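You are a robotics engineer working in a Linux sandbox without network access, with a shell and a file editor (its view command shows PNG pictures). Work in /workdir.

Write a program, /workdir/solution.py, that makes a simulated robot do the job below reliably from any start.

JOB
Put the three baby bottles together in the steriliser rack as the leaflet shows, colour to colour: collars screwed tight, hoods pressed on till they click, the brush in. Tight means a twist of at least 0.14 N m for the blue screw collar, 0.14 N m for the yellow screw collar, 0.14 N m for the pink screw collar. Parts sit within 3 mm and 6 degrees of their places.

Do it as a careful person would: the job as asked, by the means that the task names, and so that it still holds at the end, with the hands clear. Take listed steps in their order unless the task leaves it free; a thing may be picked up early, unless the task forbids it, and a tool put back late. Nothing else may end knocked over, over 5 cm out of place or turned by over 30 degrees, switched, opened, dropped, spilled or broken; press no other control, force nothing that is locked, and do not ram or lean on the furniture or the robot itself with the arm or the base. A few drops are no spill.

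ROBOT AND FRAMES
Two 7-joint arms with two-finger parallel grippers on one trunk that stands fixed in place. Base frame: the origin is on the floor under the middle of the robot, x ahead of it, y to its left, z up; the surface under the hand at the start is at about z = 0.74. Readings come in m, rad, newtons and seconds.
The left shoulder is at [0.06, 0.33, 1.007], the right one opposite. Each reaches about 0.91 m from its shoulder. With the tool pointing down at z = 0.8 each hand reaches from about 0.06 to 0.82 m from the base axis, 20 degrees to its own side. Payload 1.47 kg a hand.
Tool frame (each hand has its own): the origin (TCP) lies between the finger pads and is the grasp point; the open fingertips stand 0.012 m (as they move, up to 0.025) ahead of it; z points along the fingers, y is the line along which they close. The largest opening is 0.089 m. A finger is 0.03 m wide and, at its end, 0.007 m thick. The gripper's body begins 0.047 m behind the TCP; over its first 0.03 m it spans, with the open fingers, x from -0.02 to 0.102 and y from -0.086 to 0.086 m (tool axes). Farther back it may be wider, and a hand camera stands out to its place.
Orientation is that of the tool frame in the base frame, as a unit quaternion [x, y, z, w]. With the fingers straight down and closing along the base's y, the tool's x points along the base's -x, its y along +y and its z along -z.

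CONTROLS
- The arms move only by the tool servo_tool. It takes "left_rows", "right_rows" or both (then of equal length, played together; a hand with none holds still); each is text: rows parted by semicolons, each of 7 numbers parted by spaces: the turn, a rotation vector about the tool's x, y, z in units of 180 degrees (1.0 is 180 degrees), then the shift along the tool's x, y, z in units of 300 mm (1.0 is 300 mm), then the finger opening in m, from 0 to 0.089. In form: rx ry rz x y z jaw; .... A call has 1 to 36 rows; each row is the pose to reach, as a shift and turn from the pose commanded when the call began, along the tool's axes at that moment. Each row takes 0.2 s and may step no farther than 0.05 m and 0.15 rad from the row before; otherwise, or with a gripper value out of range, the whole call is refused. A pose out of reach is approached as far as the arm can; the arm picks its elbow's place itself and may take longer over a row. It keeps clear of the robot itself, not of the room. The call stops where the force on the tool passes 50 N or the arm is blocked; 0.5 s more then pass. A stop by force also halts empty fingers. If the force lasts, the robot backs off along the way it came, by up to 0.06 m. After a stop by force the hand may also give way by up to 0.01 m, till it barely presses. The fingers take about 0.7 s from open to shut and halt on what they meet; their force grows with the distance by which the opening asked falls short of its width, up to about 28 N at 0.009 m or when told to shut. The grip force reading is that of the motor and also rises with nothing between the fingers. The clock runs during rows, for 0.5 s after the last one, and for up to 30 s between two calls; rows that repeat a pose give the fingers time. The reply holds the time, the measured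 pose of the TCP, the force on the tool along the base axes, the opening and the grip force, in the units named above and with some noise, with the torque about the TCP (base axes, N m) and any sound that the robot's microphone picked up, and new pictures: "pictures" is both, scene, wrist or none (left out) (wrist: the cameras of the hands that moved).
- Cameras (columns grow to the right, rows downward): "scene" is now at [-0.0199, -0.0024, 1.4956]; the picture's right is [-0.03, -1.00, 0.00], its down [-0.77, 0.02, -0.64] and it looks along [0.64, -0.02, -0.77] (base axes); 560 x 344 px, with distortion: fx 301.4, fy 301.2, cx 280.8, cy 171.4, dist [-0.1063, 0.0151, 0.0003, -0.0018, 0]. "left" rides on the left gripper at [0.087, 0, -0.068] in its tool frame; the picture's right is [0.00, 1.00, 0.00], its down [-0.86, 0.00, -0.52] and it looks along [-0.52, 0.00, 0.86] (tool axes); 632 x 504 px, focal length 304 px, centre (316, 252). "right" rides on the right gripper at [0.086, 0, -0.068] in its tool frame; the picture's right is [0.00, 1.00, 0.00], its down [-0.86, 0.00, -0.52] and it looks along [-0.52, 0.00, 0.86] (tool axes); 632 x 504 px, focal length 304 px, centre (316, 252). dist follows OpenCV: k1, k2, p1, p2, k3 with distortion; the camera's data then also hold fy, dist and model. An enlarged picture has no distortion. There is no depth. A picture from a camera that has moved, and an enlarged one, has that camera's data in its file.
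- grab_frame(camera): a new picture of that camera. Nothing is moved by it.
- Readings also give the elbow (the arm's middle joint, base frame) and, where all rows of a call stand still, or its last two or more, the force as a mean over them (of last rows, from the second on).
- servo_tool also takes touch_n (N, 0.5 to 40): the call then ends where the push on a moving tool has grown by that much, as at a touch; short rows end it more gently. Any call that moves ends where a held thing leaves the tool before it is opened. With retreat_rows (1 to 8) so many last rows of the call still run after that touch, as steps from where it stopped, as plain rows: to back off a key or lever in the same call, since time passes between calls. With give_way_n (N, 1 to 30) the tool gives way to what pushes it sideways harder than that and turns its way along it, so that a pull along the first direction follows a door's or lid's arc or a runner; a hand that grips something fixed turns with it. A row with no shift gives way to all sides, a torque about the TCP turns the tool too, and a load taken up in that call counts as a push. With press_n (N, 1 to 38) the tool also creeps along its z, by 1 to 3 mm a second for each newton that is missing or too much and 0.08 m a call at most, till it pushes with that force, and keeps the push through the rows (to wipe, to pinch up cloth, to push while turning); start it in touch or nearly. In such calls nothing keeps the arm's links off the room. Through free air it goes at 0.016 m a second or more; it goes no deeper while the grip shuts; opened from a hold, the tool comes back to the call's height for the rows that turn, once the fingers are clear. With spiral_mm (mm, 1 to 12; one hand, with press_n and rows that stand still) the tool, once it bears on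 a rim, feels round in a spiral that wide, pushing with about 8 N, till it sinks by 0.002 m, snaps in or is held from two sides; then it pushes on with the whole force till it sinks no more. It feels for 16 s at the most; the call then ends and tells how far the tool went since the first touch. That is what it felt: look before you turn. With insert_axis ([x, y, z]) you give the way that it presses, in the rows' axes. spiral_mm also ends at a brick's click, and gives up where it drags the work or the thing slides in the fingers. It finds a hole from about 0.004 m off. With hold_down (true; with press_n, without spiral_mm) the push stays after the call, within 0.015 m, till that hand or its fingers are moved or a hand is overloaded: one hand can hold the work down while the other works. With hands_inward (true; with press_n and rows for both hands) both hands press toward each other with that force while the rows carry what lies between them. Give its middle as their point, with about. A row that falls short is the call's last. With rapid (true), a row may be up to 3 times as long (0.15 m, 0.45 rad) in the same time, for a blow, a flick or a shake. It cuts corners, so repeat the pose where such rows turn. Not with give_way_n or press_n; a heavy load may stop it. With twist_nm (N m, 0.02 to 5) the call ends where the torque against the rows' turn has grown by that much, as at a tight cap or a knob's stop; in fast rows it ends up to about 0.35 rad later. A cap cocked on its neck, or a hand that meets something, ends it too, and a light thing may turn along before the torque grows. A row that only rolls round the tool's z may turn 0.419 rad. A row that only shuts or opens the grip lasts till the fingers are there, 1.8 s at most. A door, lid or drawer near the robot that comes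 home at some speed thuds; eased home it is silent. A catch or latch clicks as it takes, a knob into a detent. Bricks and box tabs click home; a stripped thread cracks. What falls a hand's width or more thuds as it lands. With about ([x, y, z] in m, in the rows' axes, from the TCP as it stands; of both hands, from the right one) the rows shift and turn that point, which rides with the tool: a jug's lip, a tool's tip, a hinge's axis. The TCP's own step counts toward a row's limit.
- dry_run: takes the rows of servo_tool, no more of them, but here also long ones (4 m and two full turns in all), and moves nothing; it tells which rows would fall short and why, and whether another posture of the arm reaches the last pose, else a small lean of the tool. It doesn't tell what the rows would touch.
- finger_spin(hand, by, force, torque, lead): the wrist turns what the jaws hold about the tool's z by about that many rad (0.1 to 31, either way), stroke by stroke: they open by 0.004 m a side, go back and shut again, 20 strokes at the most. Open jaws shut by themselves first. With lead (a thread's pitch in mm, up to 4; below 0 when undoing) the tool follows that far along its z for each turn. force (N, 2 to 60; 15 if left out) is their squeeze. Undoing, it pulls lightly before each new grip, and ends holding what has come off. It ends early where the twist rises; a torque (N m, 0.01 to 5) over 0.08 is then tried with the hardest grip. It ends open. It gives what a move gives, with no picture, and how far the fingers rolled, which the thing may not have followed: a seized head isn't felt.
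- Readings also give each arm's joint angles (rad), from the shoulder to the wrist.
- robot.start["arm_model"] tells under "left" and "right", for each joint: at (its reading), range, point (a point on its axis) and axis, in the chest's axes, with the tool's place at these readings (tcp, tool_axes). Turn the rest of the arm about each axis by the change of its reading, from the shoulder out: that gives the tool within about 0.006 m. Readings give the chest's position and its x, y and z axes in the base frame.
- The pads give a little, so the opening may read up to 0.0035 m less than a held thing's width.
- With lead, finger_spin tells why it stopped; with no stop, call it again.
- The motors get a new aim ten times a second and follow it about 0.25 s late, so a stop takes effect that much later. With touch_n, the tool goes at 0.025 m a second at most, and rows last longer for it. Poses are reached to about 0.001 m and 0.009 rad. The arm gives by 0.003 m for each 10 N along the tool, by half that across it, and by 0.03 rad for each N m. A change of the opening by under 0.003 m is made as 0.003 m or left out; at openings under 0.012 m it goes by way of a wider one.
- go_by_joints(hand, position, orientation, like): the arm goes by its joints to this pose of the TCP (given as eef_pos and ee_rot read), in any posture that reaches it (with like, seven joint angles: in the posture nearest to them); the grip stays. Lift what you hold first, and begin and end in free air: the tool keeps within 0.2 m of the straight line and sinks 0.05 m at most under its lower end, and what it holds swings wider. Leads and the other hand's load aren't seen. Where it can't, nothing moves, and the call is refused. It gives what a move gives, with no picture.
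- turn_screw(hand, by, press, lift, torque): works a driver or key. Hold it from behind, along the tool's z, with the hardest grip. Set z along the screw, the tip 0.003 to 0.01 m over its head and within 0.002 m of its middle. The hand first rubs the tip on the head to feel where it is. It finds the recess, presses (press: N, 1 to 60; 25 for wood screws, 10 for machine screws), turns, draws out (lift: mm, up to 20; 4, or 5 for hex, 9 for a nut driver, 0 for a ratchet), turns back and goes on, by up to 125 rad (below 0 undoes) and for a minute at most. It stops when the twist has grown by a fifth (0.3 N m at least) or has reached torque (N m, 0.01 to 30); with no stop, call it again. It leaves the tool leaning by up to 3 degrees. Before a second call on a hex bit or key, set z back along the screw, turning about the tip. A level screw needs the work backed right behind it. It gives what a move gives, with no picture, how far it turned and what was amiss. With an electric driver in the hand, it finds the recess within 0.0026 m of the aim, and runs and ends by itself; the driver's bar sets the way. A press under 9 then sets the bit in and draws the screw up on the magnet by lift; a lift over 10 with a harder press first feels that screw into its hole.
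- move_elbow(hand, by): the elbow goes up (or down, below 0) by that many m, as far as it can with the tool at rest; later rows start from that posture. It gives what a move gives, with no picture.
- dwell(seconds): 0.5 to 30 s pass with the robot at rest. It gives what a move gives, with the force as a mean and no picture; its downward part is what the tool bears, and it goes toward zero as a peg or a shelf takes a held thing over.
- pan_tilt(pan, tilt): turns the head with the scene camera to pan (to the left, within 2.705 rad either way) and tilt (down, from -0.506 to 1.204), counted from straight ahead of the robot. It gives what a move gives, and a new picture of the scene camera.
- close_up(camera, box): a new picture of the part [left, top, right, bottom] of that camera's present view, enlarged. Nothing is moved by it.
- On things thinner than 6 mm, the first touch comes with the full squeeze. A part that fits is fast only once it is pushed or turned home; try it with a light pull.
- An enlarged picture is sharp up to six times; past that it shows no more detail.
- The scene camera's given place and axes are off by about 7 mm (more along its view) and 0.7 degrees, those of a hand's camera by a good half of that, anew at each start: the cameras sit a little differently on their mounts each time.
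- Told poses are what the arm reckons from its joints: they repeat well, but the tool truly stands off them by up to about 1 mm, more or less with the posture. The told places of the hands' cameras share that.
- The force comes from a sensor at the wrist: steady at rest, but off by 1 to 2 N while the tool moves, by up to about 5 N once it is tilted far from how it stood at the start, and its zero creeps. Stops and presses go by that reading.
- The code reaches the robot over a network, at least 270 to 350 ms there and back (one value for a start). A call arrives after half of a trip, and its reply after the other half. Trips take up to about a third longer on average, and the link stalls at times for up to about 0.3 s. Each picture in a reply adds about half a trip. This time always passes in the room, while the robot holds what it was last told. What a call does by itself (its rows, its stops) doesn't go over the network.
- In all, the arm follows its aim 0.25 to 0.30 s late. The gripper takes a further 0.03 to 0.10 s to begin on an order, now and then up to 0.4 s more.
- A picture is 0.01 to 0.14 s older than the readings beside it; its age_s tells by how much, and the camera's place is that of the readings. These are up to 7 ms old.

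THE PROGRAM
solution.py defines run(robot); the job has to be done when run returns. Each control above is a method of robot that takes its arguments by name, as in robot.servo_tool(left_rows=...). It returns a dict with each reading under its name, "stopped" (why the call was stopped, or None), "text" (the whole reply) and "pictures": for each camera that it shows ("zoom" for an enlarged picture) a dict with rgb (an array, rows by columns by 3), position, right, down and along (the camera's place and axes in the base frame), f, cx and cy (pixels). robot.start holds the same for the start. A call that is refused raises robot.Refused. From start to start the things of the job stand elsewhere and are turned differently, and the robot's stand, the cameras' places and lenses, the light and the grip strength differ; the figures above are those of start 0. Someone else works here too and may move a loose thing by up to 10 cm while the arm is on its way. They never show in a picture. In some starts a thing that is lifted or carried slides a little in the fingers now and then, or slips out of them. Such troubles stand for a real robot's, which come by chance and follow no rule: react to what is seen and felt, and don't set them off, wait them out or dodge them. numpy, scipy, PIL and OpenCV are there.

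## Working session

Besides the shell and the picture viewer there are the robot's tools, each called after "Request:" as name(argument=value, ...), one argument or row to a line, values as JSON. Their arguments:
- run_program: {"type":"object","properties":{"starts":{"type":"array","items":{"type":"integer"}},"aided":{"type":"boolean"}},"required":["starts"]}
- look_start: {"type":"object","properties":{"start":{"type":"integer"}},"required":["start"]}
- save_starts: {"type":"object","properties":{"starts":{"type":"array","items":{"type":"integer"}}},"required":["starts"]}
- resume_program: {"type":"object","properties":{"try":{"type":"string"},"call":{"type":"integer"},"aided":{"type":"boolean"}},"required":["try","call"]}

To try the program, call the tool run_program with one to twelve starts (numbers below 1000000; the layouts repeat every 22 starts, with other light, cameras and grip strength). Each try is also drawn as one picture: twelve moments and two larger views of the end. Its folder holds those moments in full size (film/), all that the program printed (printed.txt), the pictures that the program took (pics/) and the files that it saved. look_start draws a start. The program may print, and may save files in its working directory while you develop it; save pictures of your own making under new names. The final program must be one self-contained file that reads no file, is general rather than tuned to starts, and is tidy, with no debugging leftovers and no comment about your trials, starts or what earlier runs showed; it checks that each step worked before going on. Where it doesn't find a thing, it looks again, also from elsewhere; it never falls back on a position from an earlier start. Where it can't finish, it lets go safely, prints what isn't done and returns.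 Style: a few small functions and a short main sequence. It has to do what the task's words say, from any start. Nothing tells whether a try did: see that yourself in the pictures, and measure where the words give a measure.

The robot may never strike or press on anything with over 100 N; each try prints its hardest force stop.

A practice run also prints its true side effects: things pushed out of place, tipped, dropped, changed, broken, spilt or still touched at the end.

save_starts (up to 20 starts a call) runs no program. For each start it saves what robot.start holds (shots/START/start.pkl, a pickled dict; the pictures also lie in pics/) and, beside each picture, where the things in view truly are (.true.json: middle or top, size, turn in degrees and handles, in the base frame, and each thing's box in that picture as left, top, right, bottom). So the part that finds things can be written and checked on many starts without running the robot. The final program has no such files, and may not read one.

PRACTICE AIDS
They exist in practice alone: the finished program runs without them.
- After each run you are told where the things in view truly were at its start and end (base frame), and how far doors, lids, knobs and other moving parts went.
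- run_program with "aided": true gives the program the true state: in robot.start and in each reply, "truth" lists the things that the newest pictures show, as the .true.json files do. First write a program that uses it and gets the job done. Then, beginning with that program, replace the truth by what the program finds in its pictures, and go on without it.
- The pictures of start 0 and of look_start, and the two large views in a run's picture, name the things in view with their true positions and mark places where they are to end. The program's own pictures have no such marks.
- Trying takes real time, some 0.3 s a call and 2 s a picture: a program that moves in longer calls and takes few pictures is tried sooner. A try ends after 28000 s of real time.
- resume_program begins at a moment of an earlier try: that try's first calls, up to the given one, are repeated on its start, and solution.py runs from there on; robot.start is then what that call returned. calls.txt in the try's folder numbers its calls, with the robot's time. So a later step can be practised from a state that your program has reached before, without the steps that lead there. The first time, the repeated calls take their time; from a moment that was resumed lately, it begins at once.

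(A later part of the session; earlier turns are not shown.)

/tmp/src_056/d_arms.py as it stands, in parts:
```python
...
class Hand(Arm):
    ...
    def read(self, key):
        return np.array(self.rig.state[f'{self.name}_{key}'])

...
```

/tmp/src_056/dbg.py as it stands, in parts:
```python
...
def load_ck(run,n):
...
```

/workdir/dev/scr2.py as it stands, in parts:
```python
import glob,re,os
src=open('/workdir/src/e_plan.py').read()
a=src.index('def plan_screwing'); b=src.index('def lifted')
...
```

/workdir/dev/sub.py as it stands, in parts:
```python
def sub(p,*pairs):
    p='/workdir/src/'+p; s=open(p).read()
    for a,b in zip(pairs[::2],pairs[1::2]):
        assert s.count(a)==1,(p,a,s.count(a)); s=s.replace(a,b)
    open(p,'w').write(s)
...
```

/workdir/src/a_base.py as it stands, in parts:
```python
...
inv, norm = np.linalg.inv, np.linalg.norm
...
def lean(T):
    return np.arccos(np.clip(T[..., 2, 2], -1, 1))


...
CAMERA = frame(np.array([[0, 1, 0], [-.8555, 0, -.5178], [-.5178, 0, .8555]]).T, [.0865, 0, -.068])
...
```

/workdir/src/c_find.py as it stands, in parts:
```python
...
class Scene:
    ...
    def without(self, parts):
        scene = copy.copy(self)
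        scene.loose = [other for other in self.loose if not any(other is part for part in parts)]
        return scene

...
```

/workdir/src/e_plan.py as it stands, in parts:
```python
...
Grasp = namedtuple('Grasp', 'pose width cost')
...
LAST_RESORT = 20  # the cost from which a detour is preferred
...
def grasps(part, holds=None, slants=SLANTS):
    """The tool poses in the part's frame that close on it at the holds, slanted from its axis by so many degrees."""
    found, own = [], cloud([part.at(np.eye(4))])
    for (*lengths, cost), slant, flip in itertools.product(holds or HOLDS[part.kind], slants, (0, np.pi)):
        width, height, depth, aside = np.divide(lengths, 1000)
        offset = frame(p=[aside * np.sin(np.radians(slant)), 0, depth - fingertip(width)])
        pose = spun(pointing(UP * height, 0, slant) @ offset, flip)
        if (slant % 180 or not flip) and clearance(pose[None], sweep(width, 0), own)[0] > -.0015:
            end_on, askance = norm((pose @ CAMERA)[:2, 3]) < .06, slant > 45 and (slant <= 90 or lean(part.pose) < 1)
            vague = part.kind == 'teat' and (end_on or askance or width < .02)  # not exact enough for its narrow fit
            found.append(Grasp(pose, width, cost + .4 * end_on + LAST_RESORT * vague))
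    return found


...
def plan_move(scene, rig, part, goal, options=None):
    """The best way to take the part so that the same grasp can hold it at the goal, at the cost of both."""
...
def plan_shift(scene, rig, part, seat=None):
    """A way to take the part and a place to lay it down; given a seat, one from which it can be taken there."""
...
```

```bash
cd /workdir; grep -n "==\|TROUBLE\|thud" runs/063_start146/trace.txt | cut -c1-150 | head -24; ./t3 063_start146 126 175 170 | grep -v "held vent"
```

```text
24:    == brush socket #6 t=19.2 real=117
67:    == bottle yellow #22 t=78.3 real=158
99:    == bottle pink #37 t=120.6 real=193
134:    == bottle blue #53 t=165.4 real=230
165:    == vent yellow #68 t=207.9 real=269
171:#72 t=233.8 real=320 servo {'pictures': 'wrist', 'left_rows': 3, 'touch_n': 6} p=[0.5604, 0.5676, 0.8612] F=[0.1, 0.0, 0.2] M=[0.01, 0.01, 0.0] w=
173:    TROUBLE the vent is not where it was
210:    == vent pink #81 t=258.2 real=362
275:    == vent blue #104 t=331.2 real=450
341:    == vent yellow #126 t=391.3 real=523
408:    TROUBLE the part does not sit in its place
439:    == vent yellow #157 t=482.1 real=703
517:    == teat yellow #172 t=547.6 real=824
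553:    == teat pink #187 t=589.0 real=917
589:    == teat blue #202 t=628.5 real=999
614:    TROUBLE the teat had to be moved first
645:    == teat blue #223 t=693.3 real=1126
681:    == collar yellow #238 t=737.1 real=1203
716:    == collar pink #252 t=775.8 real=1274
751:    == collar blue #266 t=814.8 real=1336
786:    == screwing yellow #280 t=855.5 real=1406
843:    == screwing pink #329 t=980.5 real=1859
899:    == screwing blue #377 t=1101.0 real=2275
956:    == hood yellow #426 t=1224.3 real=2638
#126 {pic,l7} p=[0.5421,0.2495,1.026] F=[0.3,0.0,0.1] w=0.0273 
 fit152 vent n=1 was=0.36 score=0.81 d=[ 0.4 2. -1.4] rot=0.0 err=[-1.3 0.4 -1.4] tilt 0.0/0
 fit153 vent n=1 was=0.36 score=0.81 d=[2.6 0.5 1. ] rot=5.2 err=[ 0.9 -1. 1. ] tilt 5.2/0
 == vent yellow #126
 way left cost=4.0 w=0.040 slant=75 tilt=1 p=[0.6151 0.6127 0.7811]
#127 go_by {left} p=[0.6167,0.6127,0.9006] F=[0.6,-0.1,0.2] w=0.0273 
#128 {pic,l2} p=[0.6165,0.6134,0.9008] F=[0.4,-0.2,0.0] w=0.0499 
 fit154 vent n=1 was=0.59 score=0.83 d=[ 1. 0.9 -0.8] rot=2.0 err=[-1. -0.1 2.5] tilt 74.2/74
#129 {pic,l3,T6} p=[0.6147,0.6127,0.8263] F=[0.3,-0.1,0.3] w=0.0499 
 fit155 vent n=2 was=0.76 score=0.84 d=[-0.5 -0.3 -1.6] rot=0.6 err=[-1.4 -0.4 0.9] tilt 74.8/74
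#130 {l2,T6} p=[0.6147,0.6126,0.7783] F=[0.7,0.0,0.2] w=0.0499 
#131 {l1} p=[0.6147,0.6127,0.7788] F=[0.1,-0.3,0.3] w=0.0382 
#132 {pic,l4} p=[0.6146,0.6129,0.8288] F=[0.4,0.0,0.0] w=0.0382 
 way left cost=3.4 w=0.040 slant=75 tilt=75 p=[0.5248 0.1479 0.8789]
#133 {l5} p=[0.5768,0.5929,1.0272] F=[0.2,-0.1,-0.4] w=0.0382 
#134 go_by {left} p=[0.5293,0.3647,1.0279] F=[1.8,0.5,1.4] w=0.0382 
 REFUSED
#135 {l10} p=[0.4816,0.1366,1.0283] F=[3.0,0.5,1.7] w=0.0382 
#136 {pic,l2,T6} p=[0.4822,0.1368,0.989] F=[2.5,0.1,1.8] w=0.0382 
 fit180 yellow bottle n=1 was=0.34 score=0.70 d=[-1.2 1.3 1.2] rot=0.0 err=[-2. -0.3 1.2] tilt 0.0/0
#137 {pic,l3,T6} p=[0.5228,0.1489,0.9478] F=[2.3,0.0,1.7] w=0.0382 
 fit187 yellow bottle n=2 was=0.62 score=0.68 d=[ 0.4 -0.1 0.8] rot=0.0 err=[-1.5 -0.3 0.8] tilt 0.0/0
#138 {l1,T6} p=[0.523,0.1487,0.9517] F=[1.8,-0.5,2.0] w=0.0382 
#139 {l2,T6} p=[0.5228,0.1485,0.8937] F=[1.7,0.5,3.3] w=0.0382 stopped in row 2: TOUCH
#140 {l1} p=[0.5227,0.1486,0.8937] F=[2.1,0.1,1.7] w=0.0495 
#141 {pic,l7} p=[0.4505,0.1294,0.9595] F=[2.6,0.0,1.4] w=0.0495 
 way left cost=1.0 w=0.017 slant=0 tilt=0 p=[0.5415 0.1537 0.905 ]
#142 go_by {left} p=[0.4958,0.1415,0.9928] F=[1.3,0.2,1.1] w=0.0495 
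#143 go_by {left} p=[0.542,0.1542,1.0252] F=[0.3,-0.1,0.0] w=0.0495 
#144 {pic,l2} p=[0.5415,0.1538,1.025] F=[0.2,-0.1,0.2] w=0.0265 
 fit188 vent n=1 was=0.21 score=0.70 d=[-1.5 -1.2 1.1] rot=0.0 err=[ 1.9 4.5 -2.9] tilt 0.0/13
#145 {pic,l3,T6} p=[0.5395,0.1523,0.9511] F=[0.2,0.0,0.3] w=0.0265 
 fit189 vent n=2 was=0.70 score=0.71 d=[ 0.5 -0.1 1.7] rot=0.0 err=[ 2.4 4.4 -1.2] tilt 0.0/13
#146 {l2,T6} p=[0.5404,0.1523,0.9073] F=[0.2,0.0,0.1] w=0.0265 
#147 {l1} p=[0.5405,0.1523,0.9075] F=[0.2,0.1,0.3] w=0.0187 
#148 {l7,T6} p=[0.5414,0.1531,0.9071] F=[0.1,1.1,4.7] w=0.0187 
#149 {l1} p=[0.5412,0.1532,0.907] F=[0.4,-0.1,0.1] w=0.0285 
#150 {pic,l7} p=[0.5404,0.1529,1.0251] F=[0.4,0.0,0.1] w=0.0285 
 fit190 vent n=1 was=0.46 score=0.82 d=[-0.4 -0.7 3.4] rot=0.1 err=[3.1 2.9 0.4] tilt 0.1/10
 fit191 vent n=1 was=0.46 score=0.86 d=[-2.6 -3.4 5.1] rot=9.3 err=[0.8 0.3 2.1] tilt 9.3/10
 TROUBLE the part does not sit in its place
#151 go_by {left} p=[0.3006,0.5191,1.0601] F=[0.1,0.1,0.2] w=0.0285 
 fit192 vent n=4 was=0.74 score=0.90 d=[ 0.5 -0.5 1.1] rot=0.1 err=[-0.7 0.3 1.1] tilt 0.1/0
 fit193 vent n=4 was=0.74 score=0.90 d=[ 0.3 -0.1 0.8] rot=1.6 err=[-0.9 0.8 0.8] tilt 1.6/0
 fit194 vent n=4 was=0.70 score=0.88 d=[0.9 0. 1.1] rot=0.0 err=[-0.5 -0.1 1.1] tilt 0.0/0
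 fit195 vent n=4 was=0.70 score=0.87 d=[ 0.3 -0.3 1.1] rot=1.8 err=[-1.1 -0.4 1.1] tilt 1.8/0
 survey #157 rack [0.5417 0.1539 0.76 ] 10 loose; 6 done
 == vent yellow #157
 way left cost=1.8 w=0.017 slant=0 tilt=10 p=[0.5446 0.1565 0.9086]
#158 go_by {right} p=[0.2997,-0.256,1.0607] F=[0.4,0.0,0.1] w=0.0889 
#159 go_by {left} p=[0.555,0.1663,1.0278] F=[-0.6,-0.2,-1.2] w=0.0889 
#160 {pic,l2} p=[0.5547,0.1664,1.0278] F=[0.1,-0.1,-0.2] w=0.0269 
 fit196 vent n=1 was=0.75 score=0.86 d=[2.4 0.1 2.2] rot=1.5 err=[2.2 0.2 3.7] tilt 9.3/10
#161 {pic,l3,T6} p=[0.5499,0.1633,0.9558] F=[0.0,-0.1,-0.1] w=0.0269 
 fit197 vent n=2 was=0.79 score=0.90 d=[-1.2 0.4 -2.3] rot=2.0 err=[1. 0.6 1.4] tilt 8.7/10
#162 {l2,T6} p=[0.5447,0.1558,0.909] F=[0.4,0.1,-0.1] w=0.0269 
#163 {l1} p=[0.5446,0.156,0.9091] F=[0.2,0.0,-0.2] w=0.0172 
#164 {pic,l4} p=[0.5449,0.1562,0.959] F=[0.1,0.0,-0.3] w=0.0172 
 way left cost=0.1 w=0.017 slant=4 tilt=4 p=[0.5418 0.154 0.9099]
#165 {l2} p=[0.5446,0.1564,1.0089] F=[0.2,-0.1,-0.1] w=0.0172 
#166 go_by {left} p=[0.5389,0.157,1.0534] F=[0.5,0.2,-0.1] w=0.0172 
#167 {pic,l2,T6} p=[0.539,0.1569,1.0533] F=[0.4,0.4,0.0] w=0.0172 
 fit234 yellow bottle n=1 was=0.60 score=0.69 d=[0.9 0.3 1.8] rot=0.0 err=[-0.4 1.1 1.8] tilt 0.0/0
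#168 {pic,l3,T6} p=[0.5422,0.1554,0.9783] F=[0.3,0.2,0.1] w=0.0172 
 fit253 yellow bottle n=2 was=0.57 score=0.67 d=[ 0. -0.1 1.6] rot=0.0 err=[-0.3 1. 1.6] tilt 0.0/0
#169 {l1,T6} p=[0.5429,0.1526,0.9785] F=[0.3,0.3,0.1] w=0.0172 
#170 {l2,T6} p=[0.5434,0.1548,0.9096] F=[0.2,0.2,0.8] w=0.0172 stopped in row 2: TOUCH
#171 {l1} p=[0.5433,0.1548,0.9096] F=[0.2,0.3,0.2] w=0.0269 
#172 {pic,l7} p=[0.5378,0.1586,1.0294] F=[0.3,0.1,0.2] w=0.0269 
 fit254 vent n=1 was=0.51 score=0.85 d=[-0.5 -1. 2.5] rot=0.0 err=[0.1 0.1 2.5] tilt 0.0/0
 fit255 vent n=1 was=0.51 score=0.85 d=[-0.2 -1.2 3.3] rot=0.4 err=[ 0.5 -0.1 3.3] tilt 0.4/0
 == teat yellow #172
 way right cost=0.6 w=0.030 slant=15 tilt=15 p=[0.4357 0.2191 0.7818]
#173 go_by {left} p=[0.3009,0.5198,1.0604] F=[0.6,-0.1,0.3] w=0.0269 
#174 go_by {right} p=[0.421,0.2046,0.8992] F=[0.1,0.4,0.1] w=0.0889 
#175 {pic,r2} p=[0.4208,0.2046,0.8989] F=[0.0,0.1,0.2] w=0.0398 
 fit256 teat n=1 was=0.31 score=0.60 d=[-3.4 2.6 3. ] rot=10.4 err=[-3.5 3.4 5.4] tilt 27.9/23
```

```bash
cd /workdir; python3 - <<'E'
exec(open('/workdir/dev/sub.py').read())
sub('e_plan.py','''            end_on, askance = norm((pose @ CAMERA)[:2, 3]) < .06, slant > 45 and (slant <= 90 or lean(part.pose) < 1)
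            vague = part.kind == 'teat' and (end_on or askance or width < .02)  # not exact enough for its narrow fit
            found.append(Grasp(pose, width, cost + .4 * end_on + LAST_RESORT * vague))
''','''            end_on, askance = norm((pose @ CAMERA)[:2, 3]) < .06, slant > 30 and (slant <= 90 or lean(part.pose) < 1)
            if part.kind == 'teat':  # its fit is narrow, and it drops onto its vent best from a straight grasp
                cost += min(slant, 30) / 15 + LAST_RESORT * (end_on or askance or width < .02)
            found.append(Grasp(pose, width, cost + .4 * end_on))
''')
E
src/build dev "MOST=10"; cat dev/mock.py | head -70; nproc
```

```text
1665 lines
class Mock:
    Refused=KeyError
    def __init__(s,n):
        s.start=start(n); s.st=dict(s.start); s.rows=0; s.calls=0; s.turned=0
    def go_by_joints(s,hand,position,orientation,like):
        s.calls+=1; s.st=dict(s.st); s.st['text']=''; s.st['stopped']=None
        s.st[hand+'_eef_pos']=position; s.st[hand+'_ee_rot']=orientation; s.st[hand+'_joint angles']=like; return s.st
    def servo_tool(s,**k):
        s.calls+=1; s.st=dict(s.st); s.st['text']='heard: snap' if 'press_n' in k else ''; s.st['stopped']=None
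        for h in RIG.hands:
            if h.name+'_rows' in k:
                R=np.array([r.split() for r in k[h.name+'_rows'].split(';')],float); s.rows+=len(R); assert len(R)<=36
                Ts=[np.eye(4)]+[frame(turn(r[:3]*np.pi),r[3:6]*.3) for r in R]
                for a,b in zip(Ts,Ts[1:]): assert close(a,b,.05,.15),'step'
                assert 0<=R[-1,6]<=.089
                T=h.pose@Ts[-1]; q,ok=h.approach(T[None],h.joints[None])
                if len(R)>12 and 'touch_n' not in k and 'press_n' not in k: q,ok=h.posture(T)[None],[True]
                if not ok[0]: OUT.append(f'!UNREACHED {T[:3,3]} {np.round(q[0],1)}')
                s.st[h.name+'_eef_pos']=T[:3,3].tolist(); s.st[h.name+'_ee_rot']=Rotation.from_matrix(T[:3,:3]).as_quat().tolist(); s.st[h.name+'_joint angles']=q[0].tolist()
                s.st[h.name+'_grip_width']=R[-1,6] or h.span
        return s.st
_R=Rig.__init__
def _r(self,robot):
    global RIG; _R(self,robot); RIG=self
Rig.__init__=_r
class MV:
    def __init__(s,h): s.tool=h.pose; s.screens=[]; s.things=[]; s.eye=(h.pose@CAMERA)[:3,3]
    def among(s,*a): return s
Hand.view=lambda h:MV(h)
def track(*a): return .9,np.eye(4)
def agreement(*a): return .9
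def fit(*a): return np.eye(4)
def inspect(*a): pass
def stroke(hand,start,angle,careful=0):
    hand.move(start); hand.grip(0); hand.move(threaded(hand.aim,angle)); hand.grip(.062); return True
def upd(self,views):
    if self.rack is None: self.__dict__.update(MAKE(S).__dict__)
    return True
Scene.update=upd
MAKE=globals().get('MAKE',load_scene)
_f=feasible
def feasible(w,p):
    w=_f(w,p)
    if VERBOSE: OUT.append(f"{p.kind[:2]}{w.hand.name[0]}{w.grasp.width*1000:.0f}:{w.cost:.1f}/{180-np.degrees(lean(w.tool)):.0f}{'NEG' if w.joints[5]<0 else ''}")
    elif w.cost>3.5: OUT.append(f"{p.kind[:2]}:{w.cost:.1f}")
    return w
_ps=plan_swings
def plan_swings(scene,hand,goal,posture):
    t=time.time(); poses,post=_ps(scene,hand,goal,posture); o=hand.other
    if not len(poses): OUT.append('!NOSWING'); return poses,post
    obs=np.vstack([surroundings(scene,scene.things()[1]),o.body(o.pose,o.joints,o.width)])
    spare=min(swing_room(scene,hand,*leg,obs) for leg in zip(post,post[1:])); SW.append((len(poses)-1,spare,time.time()-t,poses[0][2,3]-hand.aim[2,3],poses[-1][2,3]-goal[2,3]))
    if spare<.02: OUT.append(f'[spare {spare*1000:.0f} legs {len(poses)-1} z {poses[0][2,3]:.2f} {hand.name[0]} {hand.held.kind if hand.held else ""}]')
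    return poses,post
VERBOSE=globals().get('VERBOSE')
for S in SS:
    OUT=[]; SW=[]; t0=time.time(); m=Mock(S); run(m); SW=np.array(SW)
    print(S,f'{time.time()-t0:.0f}s rows {m.rows} calls {m.calls} swings {len(SW)} legs {np.bincount(SW[:,0].astype(int))[1:]} t {SW[:,2].sum():.0f} lift {SW[:,3].max():.2f} {SW[:,4].max():.2f}',' '.join(OUT),flush=True)
2
```

```bash
cd /workdir; cat > dev/teat_plans.py <<'E'
import glob,re,os
seen=set()
for d in sorted(glob.glob('/workdir/runs/06[023]*')+glob.glob('/workdir/runs/058*'),reverse=True):
    L=int(d.split('start')[1])%22
    m=re.search(r'== teat yellow #(\d+)',open(d+'/trace.txt').read())
    if L in seen or not m: continue
    seen.add(L); sc,rig=load_ck(os.path.basename(d),int(m[1])); out=[]
    for slot in ('yellow','pink','blue'):
        seat=sc.seat('teat',slot); parts=[p for p in sc.loose if p.kind=='teat']
        w,p=min(((plan_move(sc,rig,p,seat),p) for p in parts),key=lambda x:x[0].cost)
        t=f"{np.degrees(lean(p.pose)):.0f}:{w.cost:.1f}/s{180-np.degrees(lean(w.grasp.pose)) if w.grasp else -1:.0f}/t{180-np.degrees(lean(w.tool)) if w.grasp else -1:.0f}"
        if w.cost>=LAST_RESORT:
            w2,g=plan_shift(sc,rig,p,seat); t+=f" shift {w2.cost:.1f} s{180-np.degrees(lean(w2.grasp.pose)):.0f} w{w2.grasp.width:.3f} to {np.degrees(lean(g.pose)):.0f}" if g else ' NOSHIFT'
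        out.append(t); sc=sc.without([p]); sc.done=sc.done|{('teat',slot)}
    print(L,' | '.join(out),flush=True)
E
time src/py < dev/teat_plans.py
```

```text
1 0:0.2/s0/t0 | 109:9.2/s97/t12 | 29:46.1/s45/t24 shift 46.9 s45 w0.030 to 0
19 0:0.2/s0/t0 | 0:0.2/s0/t0 | 35:2.7/s15/t20
15 0:0.2/s0/t0 | 24:2.3/s15/t13 | 0:2.8/s15/t15
14 0:0.7/s0/t0 | 22:0.6/s0/t22 | 28:46.6/s60/t38 shift 47.5 s45 w0.030 to 0
13 0:0.4/s0/t0 | 0:0.6/s0/t0 | 37:46.5/s60/t32 shift 47.5 s45 w0.030 to 0
11 0:0.2/s0/t0 | 28:2.1/s0/t28 | 0:2.8/s15/t15
10 0:0.3/s0/t0 | 27:2.1/s0/t27 | 0:2.8/s15/t15
9 0:0.2/s0/t0 | 0:0.3/s0/t0 | 0:0.7/s0/t0
8 0:0.3/s0/t0 | 0:0.9/s0/t0 | 0:0.6/s0/t0
7 0:0.2/s0/t0 | 0:0.5/s0/t0 | 0:0.6/s0/t0
6 0:0.2/s0/t0 | 23:0.7/s0/t23 | 26:2.3/s0/t26
5 0:0.3/s0/t0 | 0:2.9/s15/t15 | 22:2.4/s0/t22
0 0:0.2/s0/t0 | 0:0.2/s0/t0 | 0:0.2/s0/t0
18 0:0.2/s0/t0 | 0:0.2/s0/t0 | 0:0.4/s0/t0
12 0:0.3/s0/t0 | 0:2.9/s15/t15 | 111:8.5/s97/t14
4 0:0.2/s0/t0 | 0:0.7/s0/t0 | 23:1.1/s0/t23
3 0:0.2/s0/t0 | 0:0.3/s0/t0 | 29:0.9/s0/t29
2 0:0.2/s0/t0 | 23:2.6/s0/t23 | 0:2.8/s15/t15
21 0:0.3/s0/t0 | 0:2.9/s15/t15 | 26:0.9/s0/t26
20 0:0.2/s0/t0 | 32:2.5/s15/t17 | 24:46.3/s45/t27 shift 47.1 s45 w0.030 to 0
17 0:0.5/s0/t0 | 24:0.6/s0/t24 | 0:1.0/s0/t0
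16 0:0.2/s0/t0 | 0:0.6/s0/t0 | 21:45.8/s30/t9 shift 47.5 s45 w0.011 to 0
real	3m52.561s
user	3m42.177s
sys	0m4.278s
```

Request:
run_program(
  starts=[177,152,148,160,164,159,156,153,168,167,173,166],
  aided=true,
)

```text
start 177: the program ran to its end; ended at 1363 s after 463 calls; force stops 0; side effects: none; picture: runs/064_start177/film.png
truly, at the start (base frame, m): blue baby bottle middle [0.681, -0.312, 0.808], turned 89.0 degrees; vent tube middle [0.553, 0.405, 0.766], turned -168.0 degrees; rubber teat middle [0.793, 0.352, 0.768], turned 4.0 degrees; yellow baby bottle middle [0.677, 0.178, 0.808], turned -173.0 degrees; vent tube middle [0.672, 0.414, 0.766], turned -51.0 degrees; rubber teat middle [0.414, 0.332, 0.752], turned -103.0 degrees; pink baby bottle middle [0.69, -0.046, 0.808], turned 170.0 degrees; vent tube middle [0.452, 0.02, 0.777], turned -169.0 degrees; rubber teat middle [0.626, 0.263, 0.773], turned -25.0 degrees; teat brush middle [0.823, -0.209, 0.796], turned 30.0 degrees; blue screw collar middle [0.501, -0.137, 0.766], turned 119.0 degrees; blue bottle hood middle [0.683, 0.042, 0.773], turned -148.0 degrees; yellow screw collar middle [0.464, -0.347, 0.762], turned -77.0 degrees; yellow bottle hood middle [0.614, -0.298, 0.773], turned -88.0 degrees; pink screw collar middle [0.616, -0.222, 0.766], turned 178.0 degrees; steriliser rack middle [0.565, 0.053, 0.77], turned -90.0 degrees
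truly, at the end (base frame, m): blue baby bottle middle [0.545, 0.149, 0.816], turned 134.0 degrees; yellow baby bottle middle [0.545, 0.054, 0.816], turned 159.0 degrees; pink baby bottle middle [0.545, -0.041, 0.816], turned 157.0 degrees; teat brush middle [0.606, 0.007, 0.816], turned 54.0 degrees; blue screw collar middle [0.545, 0.149, 0.874], turned 167.0 degrees; blue bottle hood middle [0.545, 0.149, 0.904], turned -146.0 degrees; yellow screw collar middle [0.545, 0.054, 0.874], turned 30.0 degrees; yellow bottle hood middle [0.545, 0.054, 0.904], turned -43.0 degrees; pink screw collar middle [0.545, -0.041, 0.874], turned 178.0 degrees; pink bottle hood middle [0.545, -0.041, 0.904], turned 130.0 degrees
Looking again: the teat had to be moved first.
All done.
real 2095 s, sim 1362.8 s

start 152: the program ran to its end; ended at 1375 s after 463 calls; force stops 0; side effects: none; picture: runs/064_start152/film.png
truly, at the start (base frame, m): blue baby bottle middle [0.694, -0.04, 0.808], turned 155.0 degrees; vent tube middle [0.714, 0.415, 0.766], turned -167.0 degrees; yellow baby bottle middle [0.69, 0.274, 0.808], turned -8.0 degrees; vent tube middle [0.639, 0.406, 0.766], turned -104.0 degrees; rubber teat middle [0.47, 0.23, 0.773], turned 158.0 degrees; pink baby bottle middle [0.647, -0.163, 0.808], turned -111.0 degrees; vent tube middle [0.425, -0.022, 0.754], turned -114.0 degrees; rubber teat middle [0.523, 0.468, 0.768], turned 163.0 degrees; teat brush middle [0.771, -0.322, 0.808], turned -13.0 degrees; blue screw collar middle [0.501, -0.238, 0.766], turned -74.0 degrees; blue bottle hood middle [0.69, 0.181, 0.773], turned 166.0 degrees; yellow screw collar middle [0.547, -0.36, 0.763], turned -170.0 degrees; yellow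 bottle hood middle [0.689, 0.043, 0.773], turned -166.0 degrees; pink screw collar middle [0.493, -0.135, 0.766], turned -33.0 degrees; pink bottle hood middle [0.545, 0.238, 0.773], turned 143.0 degrees; steriliser rack middle [0.565, 0.053, 0.77], turned -90.0 degrees
truly, at the end (base frame, m): blue baby bottle middle [0.544, 0.149, 0.816], turned 169.0 degrees; yellow baby bottle middle [0.544, 0.054, 0.816], turned -41.0 degrees; pink baby bottle middle [0.543, -0.041, 0.816], turned -102.0 degrees; teat brush middle [0.605, 0.006, 0.816], turned 8.0 degrees; blue screw collar middle [0.544, 0.149, 0.874], turned -53.0 degrees; blue bottle hood middle [0.544, 0.149, 0.904], turned 168.0 degrees; yellow screw collar middle [0.544, 0.054, 0.874], turned -73.0 degrees; yellow bottle hood middle [0.544, 0.054, 0.904], turned -158.0 degrees; pink screw collar middle [0.543, -0.041, 0.874], turned -16.0 degrees; pink bottle hood middle [0.543, -0.041, 0.904], turned 163.0 degrees
Looking again: the teat had to be moved first.
All done.
real 2245 s, sim 1375.1 s

start 148: the program ran to its end; ended at 1630 s after 552 calls; force stops 0; side effects: none; picture: runs/064_start148/film.png
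truly, at the start (base frame, m): blue baby bottle middle [0.679, -0.261, 0.808], turned -127.0 degrees; vent tube middle [0.462, 0.422, 0.759], turned -127.0 degrees; rubber teat middle [0.592, 0.438, 0.773], turned -128.0 degrees; yellow baby bottle middle [0.748, 0.242, 0.808], turned 94.0 degrees; vent tube middle [0.607, 0.25, 0.766], turned 170.0 degrees; rubber teat middle [0.798, 0.401, 0.767], turned -66.0 degrees; pink baby bottle middle [0.677, -0.027, 0.808], turned 100.0 degrees; vent tube middle [0.719, 0.146, 0.766], turned 65.0 degrees; rubber teat middle [0.538, 0.272, 0.773], turned -1.0 degrees; teat brush middle [0.75, -0.31, 0.808], turned -150.0 degrees; blue screw collar middle [0.544, -0.264, 0.766], turned -97.0 degrees; blue bottle hood middle [0.66, 0.403, 0.773], turned 7.0 degrees; yellow screw collar middle [0.611, -0.159, 0.766], turned -137.0 degrees; yellow bottle hood middle [0.446, 0.062, 0.77], turned 135.0 degrees; pink screw collar middle [0.446, -0.127, 0.763], turned -22.0 degrees; pink bottle hood middle [0.674, 0.332, 0.773], turned -73.0 degrees
truly, at the end (base frame, m): blue baby bottle middle [0.543, 0.15, 0.816], turned -85.0 degrees; yellow baby bottle middle [0.543, 0.055, 0.816], turned 48.0 degrees; pink baby bottle middle [0.542, -0.041, 0.816], turned 107.0 degrees; teat brush middle [0.604, 0.007, 0.816], turned -115.0 degrees; blue screw collar middle [0.543, 0.15, 0.874], turned -65.0 degrees; blue bottle hood middle [0.543, 0.15, 0.904], turned -20.0 degrees; yellow screw collar middle [0.543, 0.055, 0.874], turned -114.0 degrees; yellow bottle hood middle [0.543, 0.055, 0.904], turned 137.0 degrees; pink screw collar middle [0.542, -0.041, 0.874], turned 87.0 degrees; pink bottle hood middle [0.542, -0.041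, 0.904], turned -91.0 degrees
Looking again: there is no way to handle the vent.
Looking again: the part does not sit in its place.
Looking again: the fingers cannot get at the teat.
Looking again: the teat had to be moved first.
Looking again: the yellow hood had to be moved first.
All done.
real 2502 s, sim 1629.8 s

start 160: the program ran to its end; ended at 1369 s after 456 calls; force stops 0; side effects: none; picture: runs/064_start160/film.png
truly, at the start (base frame, m): blue baby bottle middle [0.729, -0.141, 0.808], turned -111.0 degrees; vent tube middle [0.524, 0.413, 0.777], turned 41.0 degrees; rubber teat middle [0.724, 0.287, 0.773], turned 9.0 degrees; yellow baby bottle middle [0.603, 0.389, 0.808], turned 117.0 degrees; vent tube middle [0.663, 0.06, 0.766], turned 3.0 degrees; rubber teat middle [0.442, 0.307, 0.767], turned 174.0 degrees; pink baby bottle middle [0.699, -0.358, 0.808], turned 15.0 degrees; vent tube middle [0.655, 0.305, 0.766], turned 16.0 degrees; rubber teat middle [0.439, -0.044, 0.767], turned -108.0 degrees; teat brush middle [0.723, -0.077, 0.808], turned 90.0 degrees; blue screw collar middle [0.473, -0.343, 0.766], turned 76.0 degrees; blue bottle hood middle [0.649, 0.213, 0.773], turned 84.0 degrees; yellow screw collar middle [0.513, -0.221, 0.766], turned -36.0 degrees; yellow bottle hood middle [0.59, -0.31, 0.773], turned -149.0 degrees; pink screw collar middle [0.6, -0.407, 0.764], turned -161.0 degrees; pink bottle hood middle [0.733, 0.391, 0.773], turned 30.0 degrees
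truly, at the end (base frame, m): blue baby bottle middle [0.543, 0.099, 0.816], turned -86.0 degrees; yellow baby bottle middle [0.543, 0.004, 0.816], turned 72.0 degrees; pink baby bottle middle [0.543, -0.091, 0.816], turned 50.0 degrees; teat brush middle [0.604, -0.043, 0.816], turned 53.0 degrees; blue screw collar middle [0.543, 0.099, 0.874], turned 104.0 degrees; blue bottle hood middle [0.543, 0.099, 0.904], turned 79.0 degrees; yellow screw collar middle [0.543, 0.004, 0.874], turned -21.0 degrees; yellow bottle hood middle [0.543, 0.004, 0.904], turned -106.0 degrees; pink screw collar middle [0.543, -0.091, 0.874], turned -75.0 degrees; pink bottle hood middle [0.543, -0.091, 0.904], turned -14.0 degrees
Looking again: the yellow collar is not where it was.
All done.
real 2204 s, sim 1368.8 s

start 164: the program ran to its end; ended at 1469 s after 480 calls; force stops 0; side effects: none; picture: runs/064_start164/film.png
truly, at the start (base frame, m): blue baby bottle middle [0.694, -0.259, 0.808], turned 109.0 degrees; vent tube middle [0.454, 0.131, 0.76], turned 31.0 degrees; rubber teat middle [0.442, 0.414, 0.767], turned 177.0 degrees; yellow baby bottle middle [0.613, 0.26, 0.808], turned -117.0 degrees; vent tube middle [0.774, 0.392, 0.76], turned -128.0 degrees; rubber teat middle [0.677, 0.04, 0.773], turned 3.0 degrees; pink baby bottle middle [0.875, -0.226, 0.768], turned -88.0 degrees; vent tube middle [0.445, 0.223, 0.759], turned 104.0 degrees; rubber teat middle [0.733, 0.08, 0.773], turned 176.0 degrees; teat brush middle [0.735, -0.059, 0.808], turned 35.0 degrees; blue screw collar middle [0.502, -0.165, 0.766], turned 179.0 degrees; blue bottle hood middle [0.683, 0.446, 0.773], turned 128.0 degrees; yellow screw collar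 middle [0.619, -0.32, 0.766], turned 92.0 degrees; yellow bottle hood middle [0.481, -0.289, 0.773], turned 40.0 degrees; pink screw collar middle [0.596, -0.224, 0.766], turned -24.0 degrees; pink bottle hood middle [0.468, 0.259, 0.773], turned 18.0 degrees
truly, at the end (base frame, m): blue baby bottle middle [0.545, 0.148, 0.816], turned 157.0 degrees; yellow baby bottle middle [0.545, 0.053, 0.816], turned -155.0 degrees; pink baby bottle middle [0.546, -0.042, 0.816], turned 0.0 degrees; teat brush middle [0.607, 0.007, 0.816], turned 59.0 degrees; blue screw collar middle [0.545, 0.148, 0.874], turned -155.0 degrees; blue bottle hood middle [0.545, 0.148, 0.904], turned 102.0 degrees; yellow screw collar middle [0.545, 0.053, 0.874], turned 128.0 degrees; yellow bottle hood middle [0.545, 0.053, 0.904], turned 87.0 degrees; pink screw collar middle [0.546, -0.042, 0.874], turned -9.0 degrees; pink bottle hood middle [0.546, -0.042, 0.904], turned 2.0 degrees
Looking again: the pink bottle had to be moved first.
Looking again: the fingers cannot get at the pink bottle.
Looking again: the blue hood is not where it was.
All done.
real 2313 s, sim 1468.5 s

start 159: the program ran to its end; ended at 1410 s after 482 calls; force stops 0; side effects: none; picture: runs/064_start159/film.png
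truly, at the start (base frame, m): blue baby bottle middle [0.711, -0.199, 0.808], turned 6.0 degrees; vent tube middle [0.53, 0.341, 0.766], turned 96.0 degrees; rubber teat middle [0.557, 0.274, 0.773], turned 3.0 degrees; yellow baby bottle middle [0.754, 0.32, 0.808], turned -170.0 degrees; vent tube middle [0.669, 0.352, 0.76], turned 17.0 degrees; rubber teat middle [0.438, 0.31, 0.767], turned 92.0 degrees; pink baby bottle middle [0.82, -0.32, 0.796], turned -58.0 degrees; vent tube middle [0.463, 0.207, 0.766], turned 4.0 degrees; rubber teat middle [0.606, 0.129, 0.773], turned -1.0 degrees; teat brush middle [0.755, -0.281, 0.808], turned -175.0 degrees; blue screw collar middle [0.554, -0.341, 0.766], turned 175.0 degrees; blue bottle hood middle [0.643, 0.217, 0.773], turned -165.0 degrees; yellow screw collar middle [0.445, -0.379, 0.763], turned -68.0 degrees; yellow bottle hood middle [0.634, -0.406, 0.773], turned 46.0 degrees; pink screw collar middle [0.446, -0.274, 0.763], turned -88.0 degrees; pink bottle hood middle [0.725, 0.065, 0.773], turned 9.0 degrees
truly, at the end (base frame, m): blue baby bottle middle [0.544, 0.048, 0.816], turned 23.0 degrees; vent tube middle [0.545, -0.142, 0.851], turned -5.0 degrees; yellow baby bottle middle [0.545, -0.047, 0.816], turned 150.0 degrees; pink baby bottle middle [0.545, -0.142, 0.816], turned -55.0 degrees; vent tube middle [0.545, -0.047, 0.851], turned -15.0 degrees; teat brush middle [0.606, -0.094, 0.816], turned -147.0 degrees; blue screw collar middle [0.544, 0.048, 0.874], turned -152.0 degrees; blue bottle hood middle [0.544, 0.048, 0.904], turned -174.0 degrees; yellow screw collar middle [0.545, -0.047, 0.874], turned 4.0 degrees; yellow bottle hood middle [0.545, -0.047, 0.904], turned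 83.0 degrees; pink screw collar middle [0.545, -0.142, 0.874], turned 12.0 degrees; pink bottle hood middle [0.545, -0.142, 0.904], turned -14.0 degrees
Looking again: the part does not sit in its place.
Looking again: the teat is not where it was.
All done.
real 2274 s, sim 1409.7 s

start 156: the program ran to its end; ended at 1321 s after 443 calls; force stops 0; side effects: none; picture: runs/064_start156/film.png
truly, at the start (base frame, m): blue baby bottle middle [0.689, -0.193, 0.808], turned -36.0 degrees; vent tube middle [0.649, 0.195, 0.766], turned -152.0 degrees; rubber teat middle [0.733, 0.28, 0.773], turned -160.0 degrees; yellow baby bottle middle [0.723, 0.193, 0.808], turned -90.0 degrees; vent tube middle [0.673, 0.339, 0.766], turned -145.0 degrees; rubber teat middle [0.439, 0.337, 0.767], turned -26.0 degrees; pink baby bottle middle [0.712, -0.37, 0.808], turned -145.0 degrees; vent tube middle [0.609, 0.409, 0.777], turned -6.0 degrees; rubber teat middle [0.722, -0.012, 0.773], turned 123.0 degrees; teat brush middle [0.757, -0.099, 0.808], turned -32.0 degrees; blue screw collar middle [0.446, -0.248, 0.763], turned -90.0 degrees; blue bottle hood middle [0.723, 0.093, 0.773], turned 90.0 degrees; yellow screw collar middle [0.463, -0.162, 0.766], turned 94.0 degrees; yellow bottle hood middle [0.443, -0.364, 0.769], turned 23.0 degrees; pink screw collar middle [0.443, -0.023, 0.762], turned -105.0 degrees; pink bottle hood middle [0.789, 0.356, 0.77], turned 171.0 degrees
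truly, at the end (base frame, m): blue baby bottle middle [0.544, 0.098, 0.816], turned -12.0 degrees; yellow baby bottle middle [0.544, 0.003, 0.816], turned -119.0 degrees; pink baby bottle middle [0.544, -0.092, 0.816], turned -118.0 degrees; vent tube middle [0.543, 0.003, 0.851], turned -81.0 degrees; teat brush middle [0.606, -0.044, 0.816], turned -12.0 degrees; blue screw collar middle [0.544, 0.098, 0.874], turned 29.0 degrees; blue bottle hood middle [0.544, 0.098, 0.904], turned 102.0 degrees; yellow screw collar middle [0.544, 0.003, 0.874], turned 133.0 degrees; yellow bottle hood middle [0.544, 0.003, 0.904], turned 129.0 degrees; pink screw collar middle [0.544, -0.092, 0.874], turned -115.0 degrees; pink bottle hood middle [0.544, -0.092, 0.904], turned -114.0 degrees
All done.
real 2064 s, sim 1321.3 s

start 153: the program ran to its end; ended at 1326 s after 461 calls; force stops 0; side effects: none; picture: runs/064_start153/film.png
truly, at the start (base frame, m): blue baby bottle middle [0.686, -0.207, 0.808], turned -104.0 degrees; vent tube middle [0.693, 0.313, 0.766], turned 9.0 degrees; rubber teat middle [0.453, 0.359, 0.767], turned 17.0 degrees; yellow baby bottle middle [0.719, 0.102, 0.808], turned -123.0 degrees; vent tube middle [0.467, 0.244, 0.759], turned -87.0 degrees; rubber teat middle [0.681, 0.238, 0.773], turned 49.0 degrees; pink baby bottle middle [0.743, -0.366, 0.808], turned -103.0 degrees; vent tube middle [0.425, 0.097, 0.758], turned 122.0 degrees; rubber teat middle [0.573, 0.168, 0.773], turned 67.0 degrees; teat brush middle [0.757, -0.136, 0.808], turned 28.0 degrees; blue screw collar middle [0.497, -0.323, 0.766], turned 13.0 degrees; blue bottle hood middle [0.768, 0.323, 0.773], turned 141.0 degrees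; yellow screw collar middle [0.485, -0.428, 0.766], turned 25.0 degrees; yellow bottle hood middle [0.615, -0.433, 0.773], turned -102.0 degrees; pink screw collar middle [0.705, -0.028, 0.766], turned -40.0 degrees; pink bottle hood middle [0.776, 0.236, 0.773], turned -163.0 degrees
truly, at the end (base frame, m): blue baby bottle middle [0.545, 0.048, 0.816], turned -89.0 degrees; yellow baby bottle middle [0.545, -0.047, 0.816], turned -157.0 degrees; pink baby bottle middle [0.545, -0.142, 0.816], turned -83.0 degrees; teat brush middle [0.606, -0.094, 0.816], turned 39.0 degrees; blue screw collar middle [0.545, 0.048, 0.874], turned 45.0 degrees; blue bottle hood middle [0.545, 0.048, 0.904], turned 118.0 degrees; yellow screw collar middle [0.545, -0.047, 0.874], turned 61.0 degrees; yellow bottle hood middle [0.545, -0.047, 0.904], turned -50.0 degrees; pink screw collar middle [0.545, -0.142, 0.874], turned -33.0 degrees; pink bottle hood middle [0.545, -0.142, 0.904], turned 174.0 degrees
Looking again: the pink collar is not where it was.
All done.
real 2181 s, sim 1326.2 s

start 168: the program ran to its end; ended at 1379 s after 463 calls; force stops 0; side effects: none; picture: runs/064_start168/film.png
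truly, at the start (base frame, m): blue baby bottle middle [0.721, -0.022, 0.808], turned -168.0 degrees; vent tube middle [0.608, 0.419, 0.766], turned 98.0 degrees; rubber teat middle [0.794, 0.489, 0.767], turned -91.0 degrees; yellow baby bottle middle [0.684, 0.519, 0.808], turned 34.0 degrees; vent tube middle [0.562, 0.567, 0.777], turned 59.0 degrees; rubber teat middle [0.439, 0.22, 0.767], turned 156.0 degrees; pink baby bottle middle [0.746, -0.226, 0.808], turned 136.0 degrees; vent tube middle [0.453, 0.306, 0.777], turned 79.0 degrees; rubber teat middle [0.748, 0.207, 0.773], turned -175.0 degrees; teat brush middle [0.74, -0.116, 0.808], turned -40.0 degrees; blue screw collar middle [0.446, -0.044, 0.763], turned 43.0 degrees; blue bottle hood middle [0.478, 0.42, 0.773], turned -7.0 degrees; yellow screw collar middle [0.577, -0.198, 0.766], turned -35.0 degrees; yellow bottle hood middle [0.623, -0.122, 0.773], turned 90.0 degrees; pink screw collar middle [0.581, -0.041, 0.766], turned 30.0 degrees; pink bottle hood middle [0.72, 0.403, 0.773], turned -101.0 degrees
truly, at the end (base frame, m): blue baby bottle middle [0.544, 0.248, 0.816], turned -149.0 degrees; yellow baby bottle middle [0.544, 0.153, 0.816], turned -12.0 degrees; pink baby bottle middle [0.545, 0.058, 0.816], turned 150.0 degrees; teat brush middle [0.606, 0.107, 0.816], turned -7.0 degrees; blue screw collar middle [0.544, 0.248, 0.874], turned 66.0 degrees; blue bottle hood middle [0.544, 0.248, 0.904], turned -24.0 degrees; yellow screw collar middle [0.544, 0.153, 0.874], turned -10.0 degrees; yellow bottle hood middle [0.544, 0.153, 0.904], turned 123.0 degrees; pink screw collar middle [0.545, 0.058, 0.874], turned 25.0 degrees; pink bottle hood middle [0.545, 0.058,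 0.904], turned -123.0 degrees
Looking again: the teat had to be moved first.
All done.
real 2190 s, sim 1379.1 s

start 167: the program ran to its end; ended at 1603 s after 511 calls; force stops 0; side effects: none; picture: runs/064_start167/film.png
truly, at the start (base frame, m): blue baby bottle middle [0.681, -0.145, 0.808], turned -167.0 degrees; vent tube middle [0.727, 0.208, 0.766], turned 25.0 degrees; rubber teat middle [0.791, 0.376, 0.768], turned -178.0 degrees; yellow baby bottle middle [0.705, 0.129, 0.808], turned -87.0 degrees; vent tube middle [0.633, 0.176, 0.766], turned 92.0 degrees; rubber teat middle [0.577, 0.233, 0.773], turned -161.0 degrees; pink baby bottle middle [0.861, -0.3, 0.768], turned -90.0 degrees; vent tube middle [0.504, 0.237, 0.766], turned 90.0 degrees; rubber teat middle [0.675, 0.36, 0.773], turned 134.0 degrees; teat brush middle [0.756, -0.203, 0.808], turned -5.0 degrees; blue screw collar middle [0.446, -0.09, 0.763], turned 59.0 degrees; blue bottle hood middle [0.442, -0.001, 0.769], turned 154.0 degrees; yellow screw collar middle [0.579, -0.212, 0.766], turned 154.0 degrees; yellow bottle hood middle [0.488, -0.251, 0.773], turned -149.0 degrees; pink screw collar middle [0.674, 0.06, 0.766], turned -89.0 degrees; pink bottle hood middle [0.542, 0.374, 0.773], turned -62.0 degrees
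truly, at the end (base frame, m): blue baby bottle middle [0.544, 0.1, 0.816], turned -144.0 degrees; vent tube middle [0.544, 0.004, 0.851], turned -44.0 degrees; yellow baby bottle middle [0.544, 0.005, 0.816], turned -116.0 degrees; pink baby bottle middle [0.544, -0.09, 0.816], turned 7.0 degrees; teat brush middle [0.606, -0.042, 0.816], turned 11.0 degrees; blue screw collar middle [0.544, 0.1, 0.874], turned 62.0 degrees; blue bottle hood middle [0.544, 0.1, 0.904], turned -175.0 degrees; yellow screw collar middle [0.544, 0.005, 0.874], turned -178.0 degrees; yellow bottle hood middle [0.544, 0.005, 0.904], turned -103.0 degrees; pink screw collar middle [0.544, -0.09, 0.874], turned -102.0 degrees; pink bottle hood middle [0.544, -0.09, 0.904], turned -121.0 degrees
Looking again: the pink bottle had to be moved first.
Looking again: the teat had to be moved first.
Looking again: the blue hood had to be moved first.
Looking again: the yellow hood is not where it was.
All done.
real 2408 s, sim 1602.7 s

start 173: the program ran to its end; ended at 1359 s after 470 calls; force stops 0; side effects: none; picture: runs/064_start173/film.png
truly, at the start (base frame, m): blue baby bottle middle [0.814, -0.209, 0.796], turned 87.0 degrees; vent tube middle [0.655, 0.382, 0.766], turned 161.0 degrees; rubber teat middle [0.713, 0.234, 0.773], turned 15.0 degrees; yellow baby bottle middle [0.685, 0.07, 0.808], turned -161.0 degrees; vent tube middle [0.753, 0.501, 0.754], turned 162.0 degrees; rubber teat middle [0.482, 0.467, 0.768], turned -64.0 degrees; pink baby bottle middle [0.729, -0.107, 0.808], turned -74.0 degrees; vent tube middle [0.47, 0.377, 0.762], turned -86.0 degrees; rubber teat middle [0.545, 0.336, 0.773], turned 127.0 degrees; teat brush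 middle [0.681, -0.032, 0.808], turned -128.0 degrees; blue screw collar middle [0.535, -0.14, 0.766], turned 62.0 degrees; blue bottle hood middle [0.378, 0.303, 0.761], turned 20.0 degrees; yellow screw collar middle [0.598, -0.306, 0.766], turned 177.0 degrees; yellow bottle hood middle [0.614, -0.194, 0.773], turned 178.0 degrees; pink screw collar middle [0.444, -0.014, 0.762], turned 136.0 degrees; pink bottle hood middle [0.729, 0.351, 0.773], turned 176.0 degrees
truly, at the end (base frame, m): blue baby bottle middle [0.543, 0.147, 0.816], turned 121.0 degrees; yellow baby bottle middle [0.544, 0.052, 0.816], turned 179.0 degrees; pink baby bottle middle [0.544, -0.043, 0.816], turned -67.0 degrees; teat brush middle [0.606, 0.006, 0.816], turned -119.0 degrees; blue screw collar middle [0.543, 0.147, 0.874], turned 108.0 degrees; blue bottle hood middle [0.543, 0.147, 0.904], turned -45.0 degrees; yellow screw collar middle [0.544, 0.052, 0.874], turned -151.0 degrees; yellow bottle hood middle [0.544, 0.052, 0.904], turned -153.0 degrees; pink screw collar middle [0.544, -0.043, 0.874], turned 137.0 degrees; pink bottle hood middle [0.544, -0.043, 0.904], turned 150.0 degrees
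Looking again: the blue hood had to be moved first.
All done.
real 2079 s, sim 1358.5 s

start 166: the program ran to its end; ended at 1333 s after 461 calls; force stops 0; side effects: none; picture: runs/064_start166/film.png
truly, at the start (base frame, m): blue baby bottle middle [0.658, -0.278, 0.808], turned -125.0 degrees; vent tube middle [0.462, 0.312, 0.766], turned 172.0 degrees; rubber teat middle [0.606, 0.263, 0.773], turned -84.0 degrees; yellow baby bottle middle [0.704, -0.017, 0.808], turned 179.0 degrees; vent tube middle [0.471, 0.155, 0.766], turned -6.0 degrees; rubber teat middle [0.753, 0.052, 0.773], turned 13.0 degrees; pink baby bottle middle [0.736, -0.431, 0.808], turned -49.0 degrees; vent tube middle [0.749, 0.314, 0.766], turned -162.0 degrees; rubber teat middle [0.6, 0.396, 0.752], turned 177.0 degrees; teat brush middle [0.675, -0.204, 0.808], turned 165.0 degrees; blue screw collar middle [0.622, -0.391, 0.766], turned -101.0 degrees; blue bottle hood middle [0.586, 0.166, 0.773], turned -85.0 degrees; yellow screw collar middle [0.444, -0.228, 0.762], turned 168.0 degrees; yellow bottle hood middle [0.466, -0.441, 0.77], turned -106.0 degrees; pink screw collar middle [0.45, -0.311, 0.764], turned 142.0 degrees; pink bottle hood middle [0.739, 0.187, 0.773], turned -151.0 degrees
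truly, at the end (base frame, m): blue baby bottle middle [0.545, 0.048, 0.816], turned -92.0 degrees; yellow baby bottle middle [0.545, -0.047, 0.816], turned 161.0 degrees; pink baby bottle middle [0.545, -0.142, 0.816], turned -22.0 degrees; teat brush middle [0.607, -0.094, 0.816], turned 179.0 degrees; blue screw collar middle [0.545, 0.048, 0.874], turned -65.0 degrees; blue bottle hood middle [0.545, 0.048, 0.904], turned -91.0 degrees; yellow screw collar middle [0.545, -0.047, 0.874], turned -82.0 degrees; yellow bottle hood middle [0.545, -0.047, 0.904], turned 54.0 degrees; pink screw collar middle [0.545, -0.142, 0.874], turned -127.0 degrees; pink bottle hood middle [0.545, -0.142, 0.904], turned -178.0 degrees
Looking again: stopped in row 4 (left hand): the held thing left the tool; the commanded pose is now the measured one.
All done.
real 2094 s, sim 1332.4 s
```

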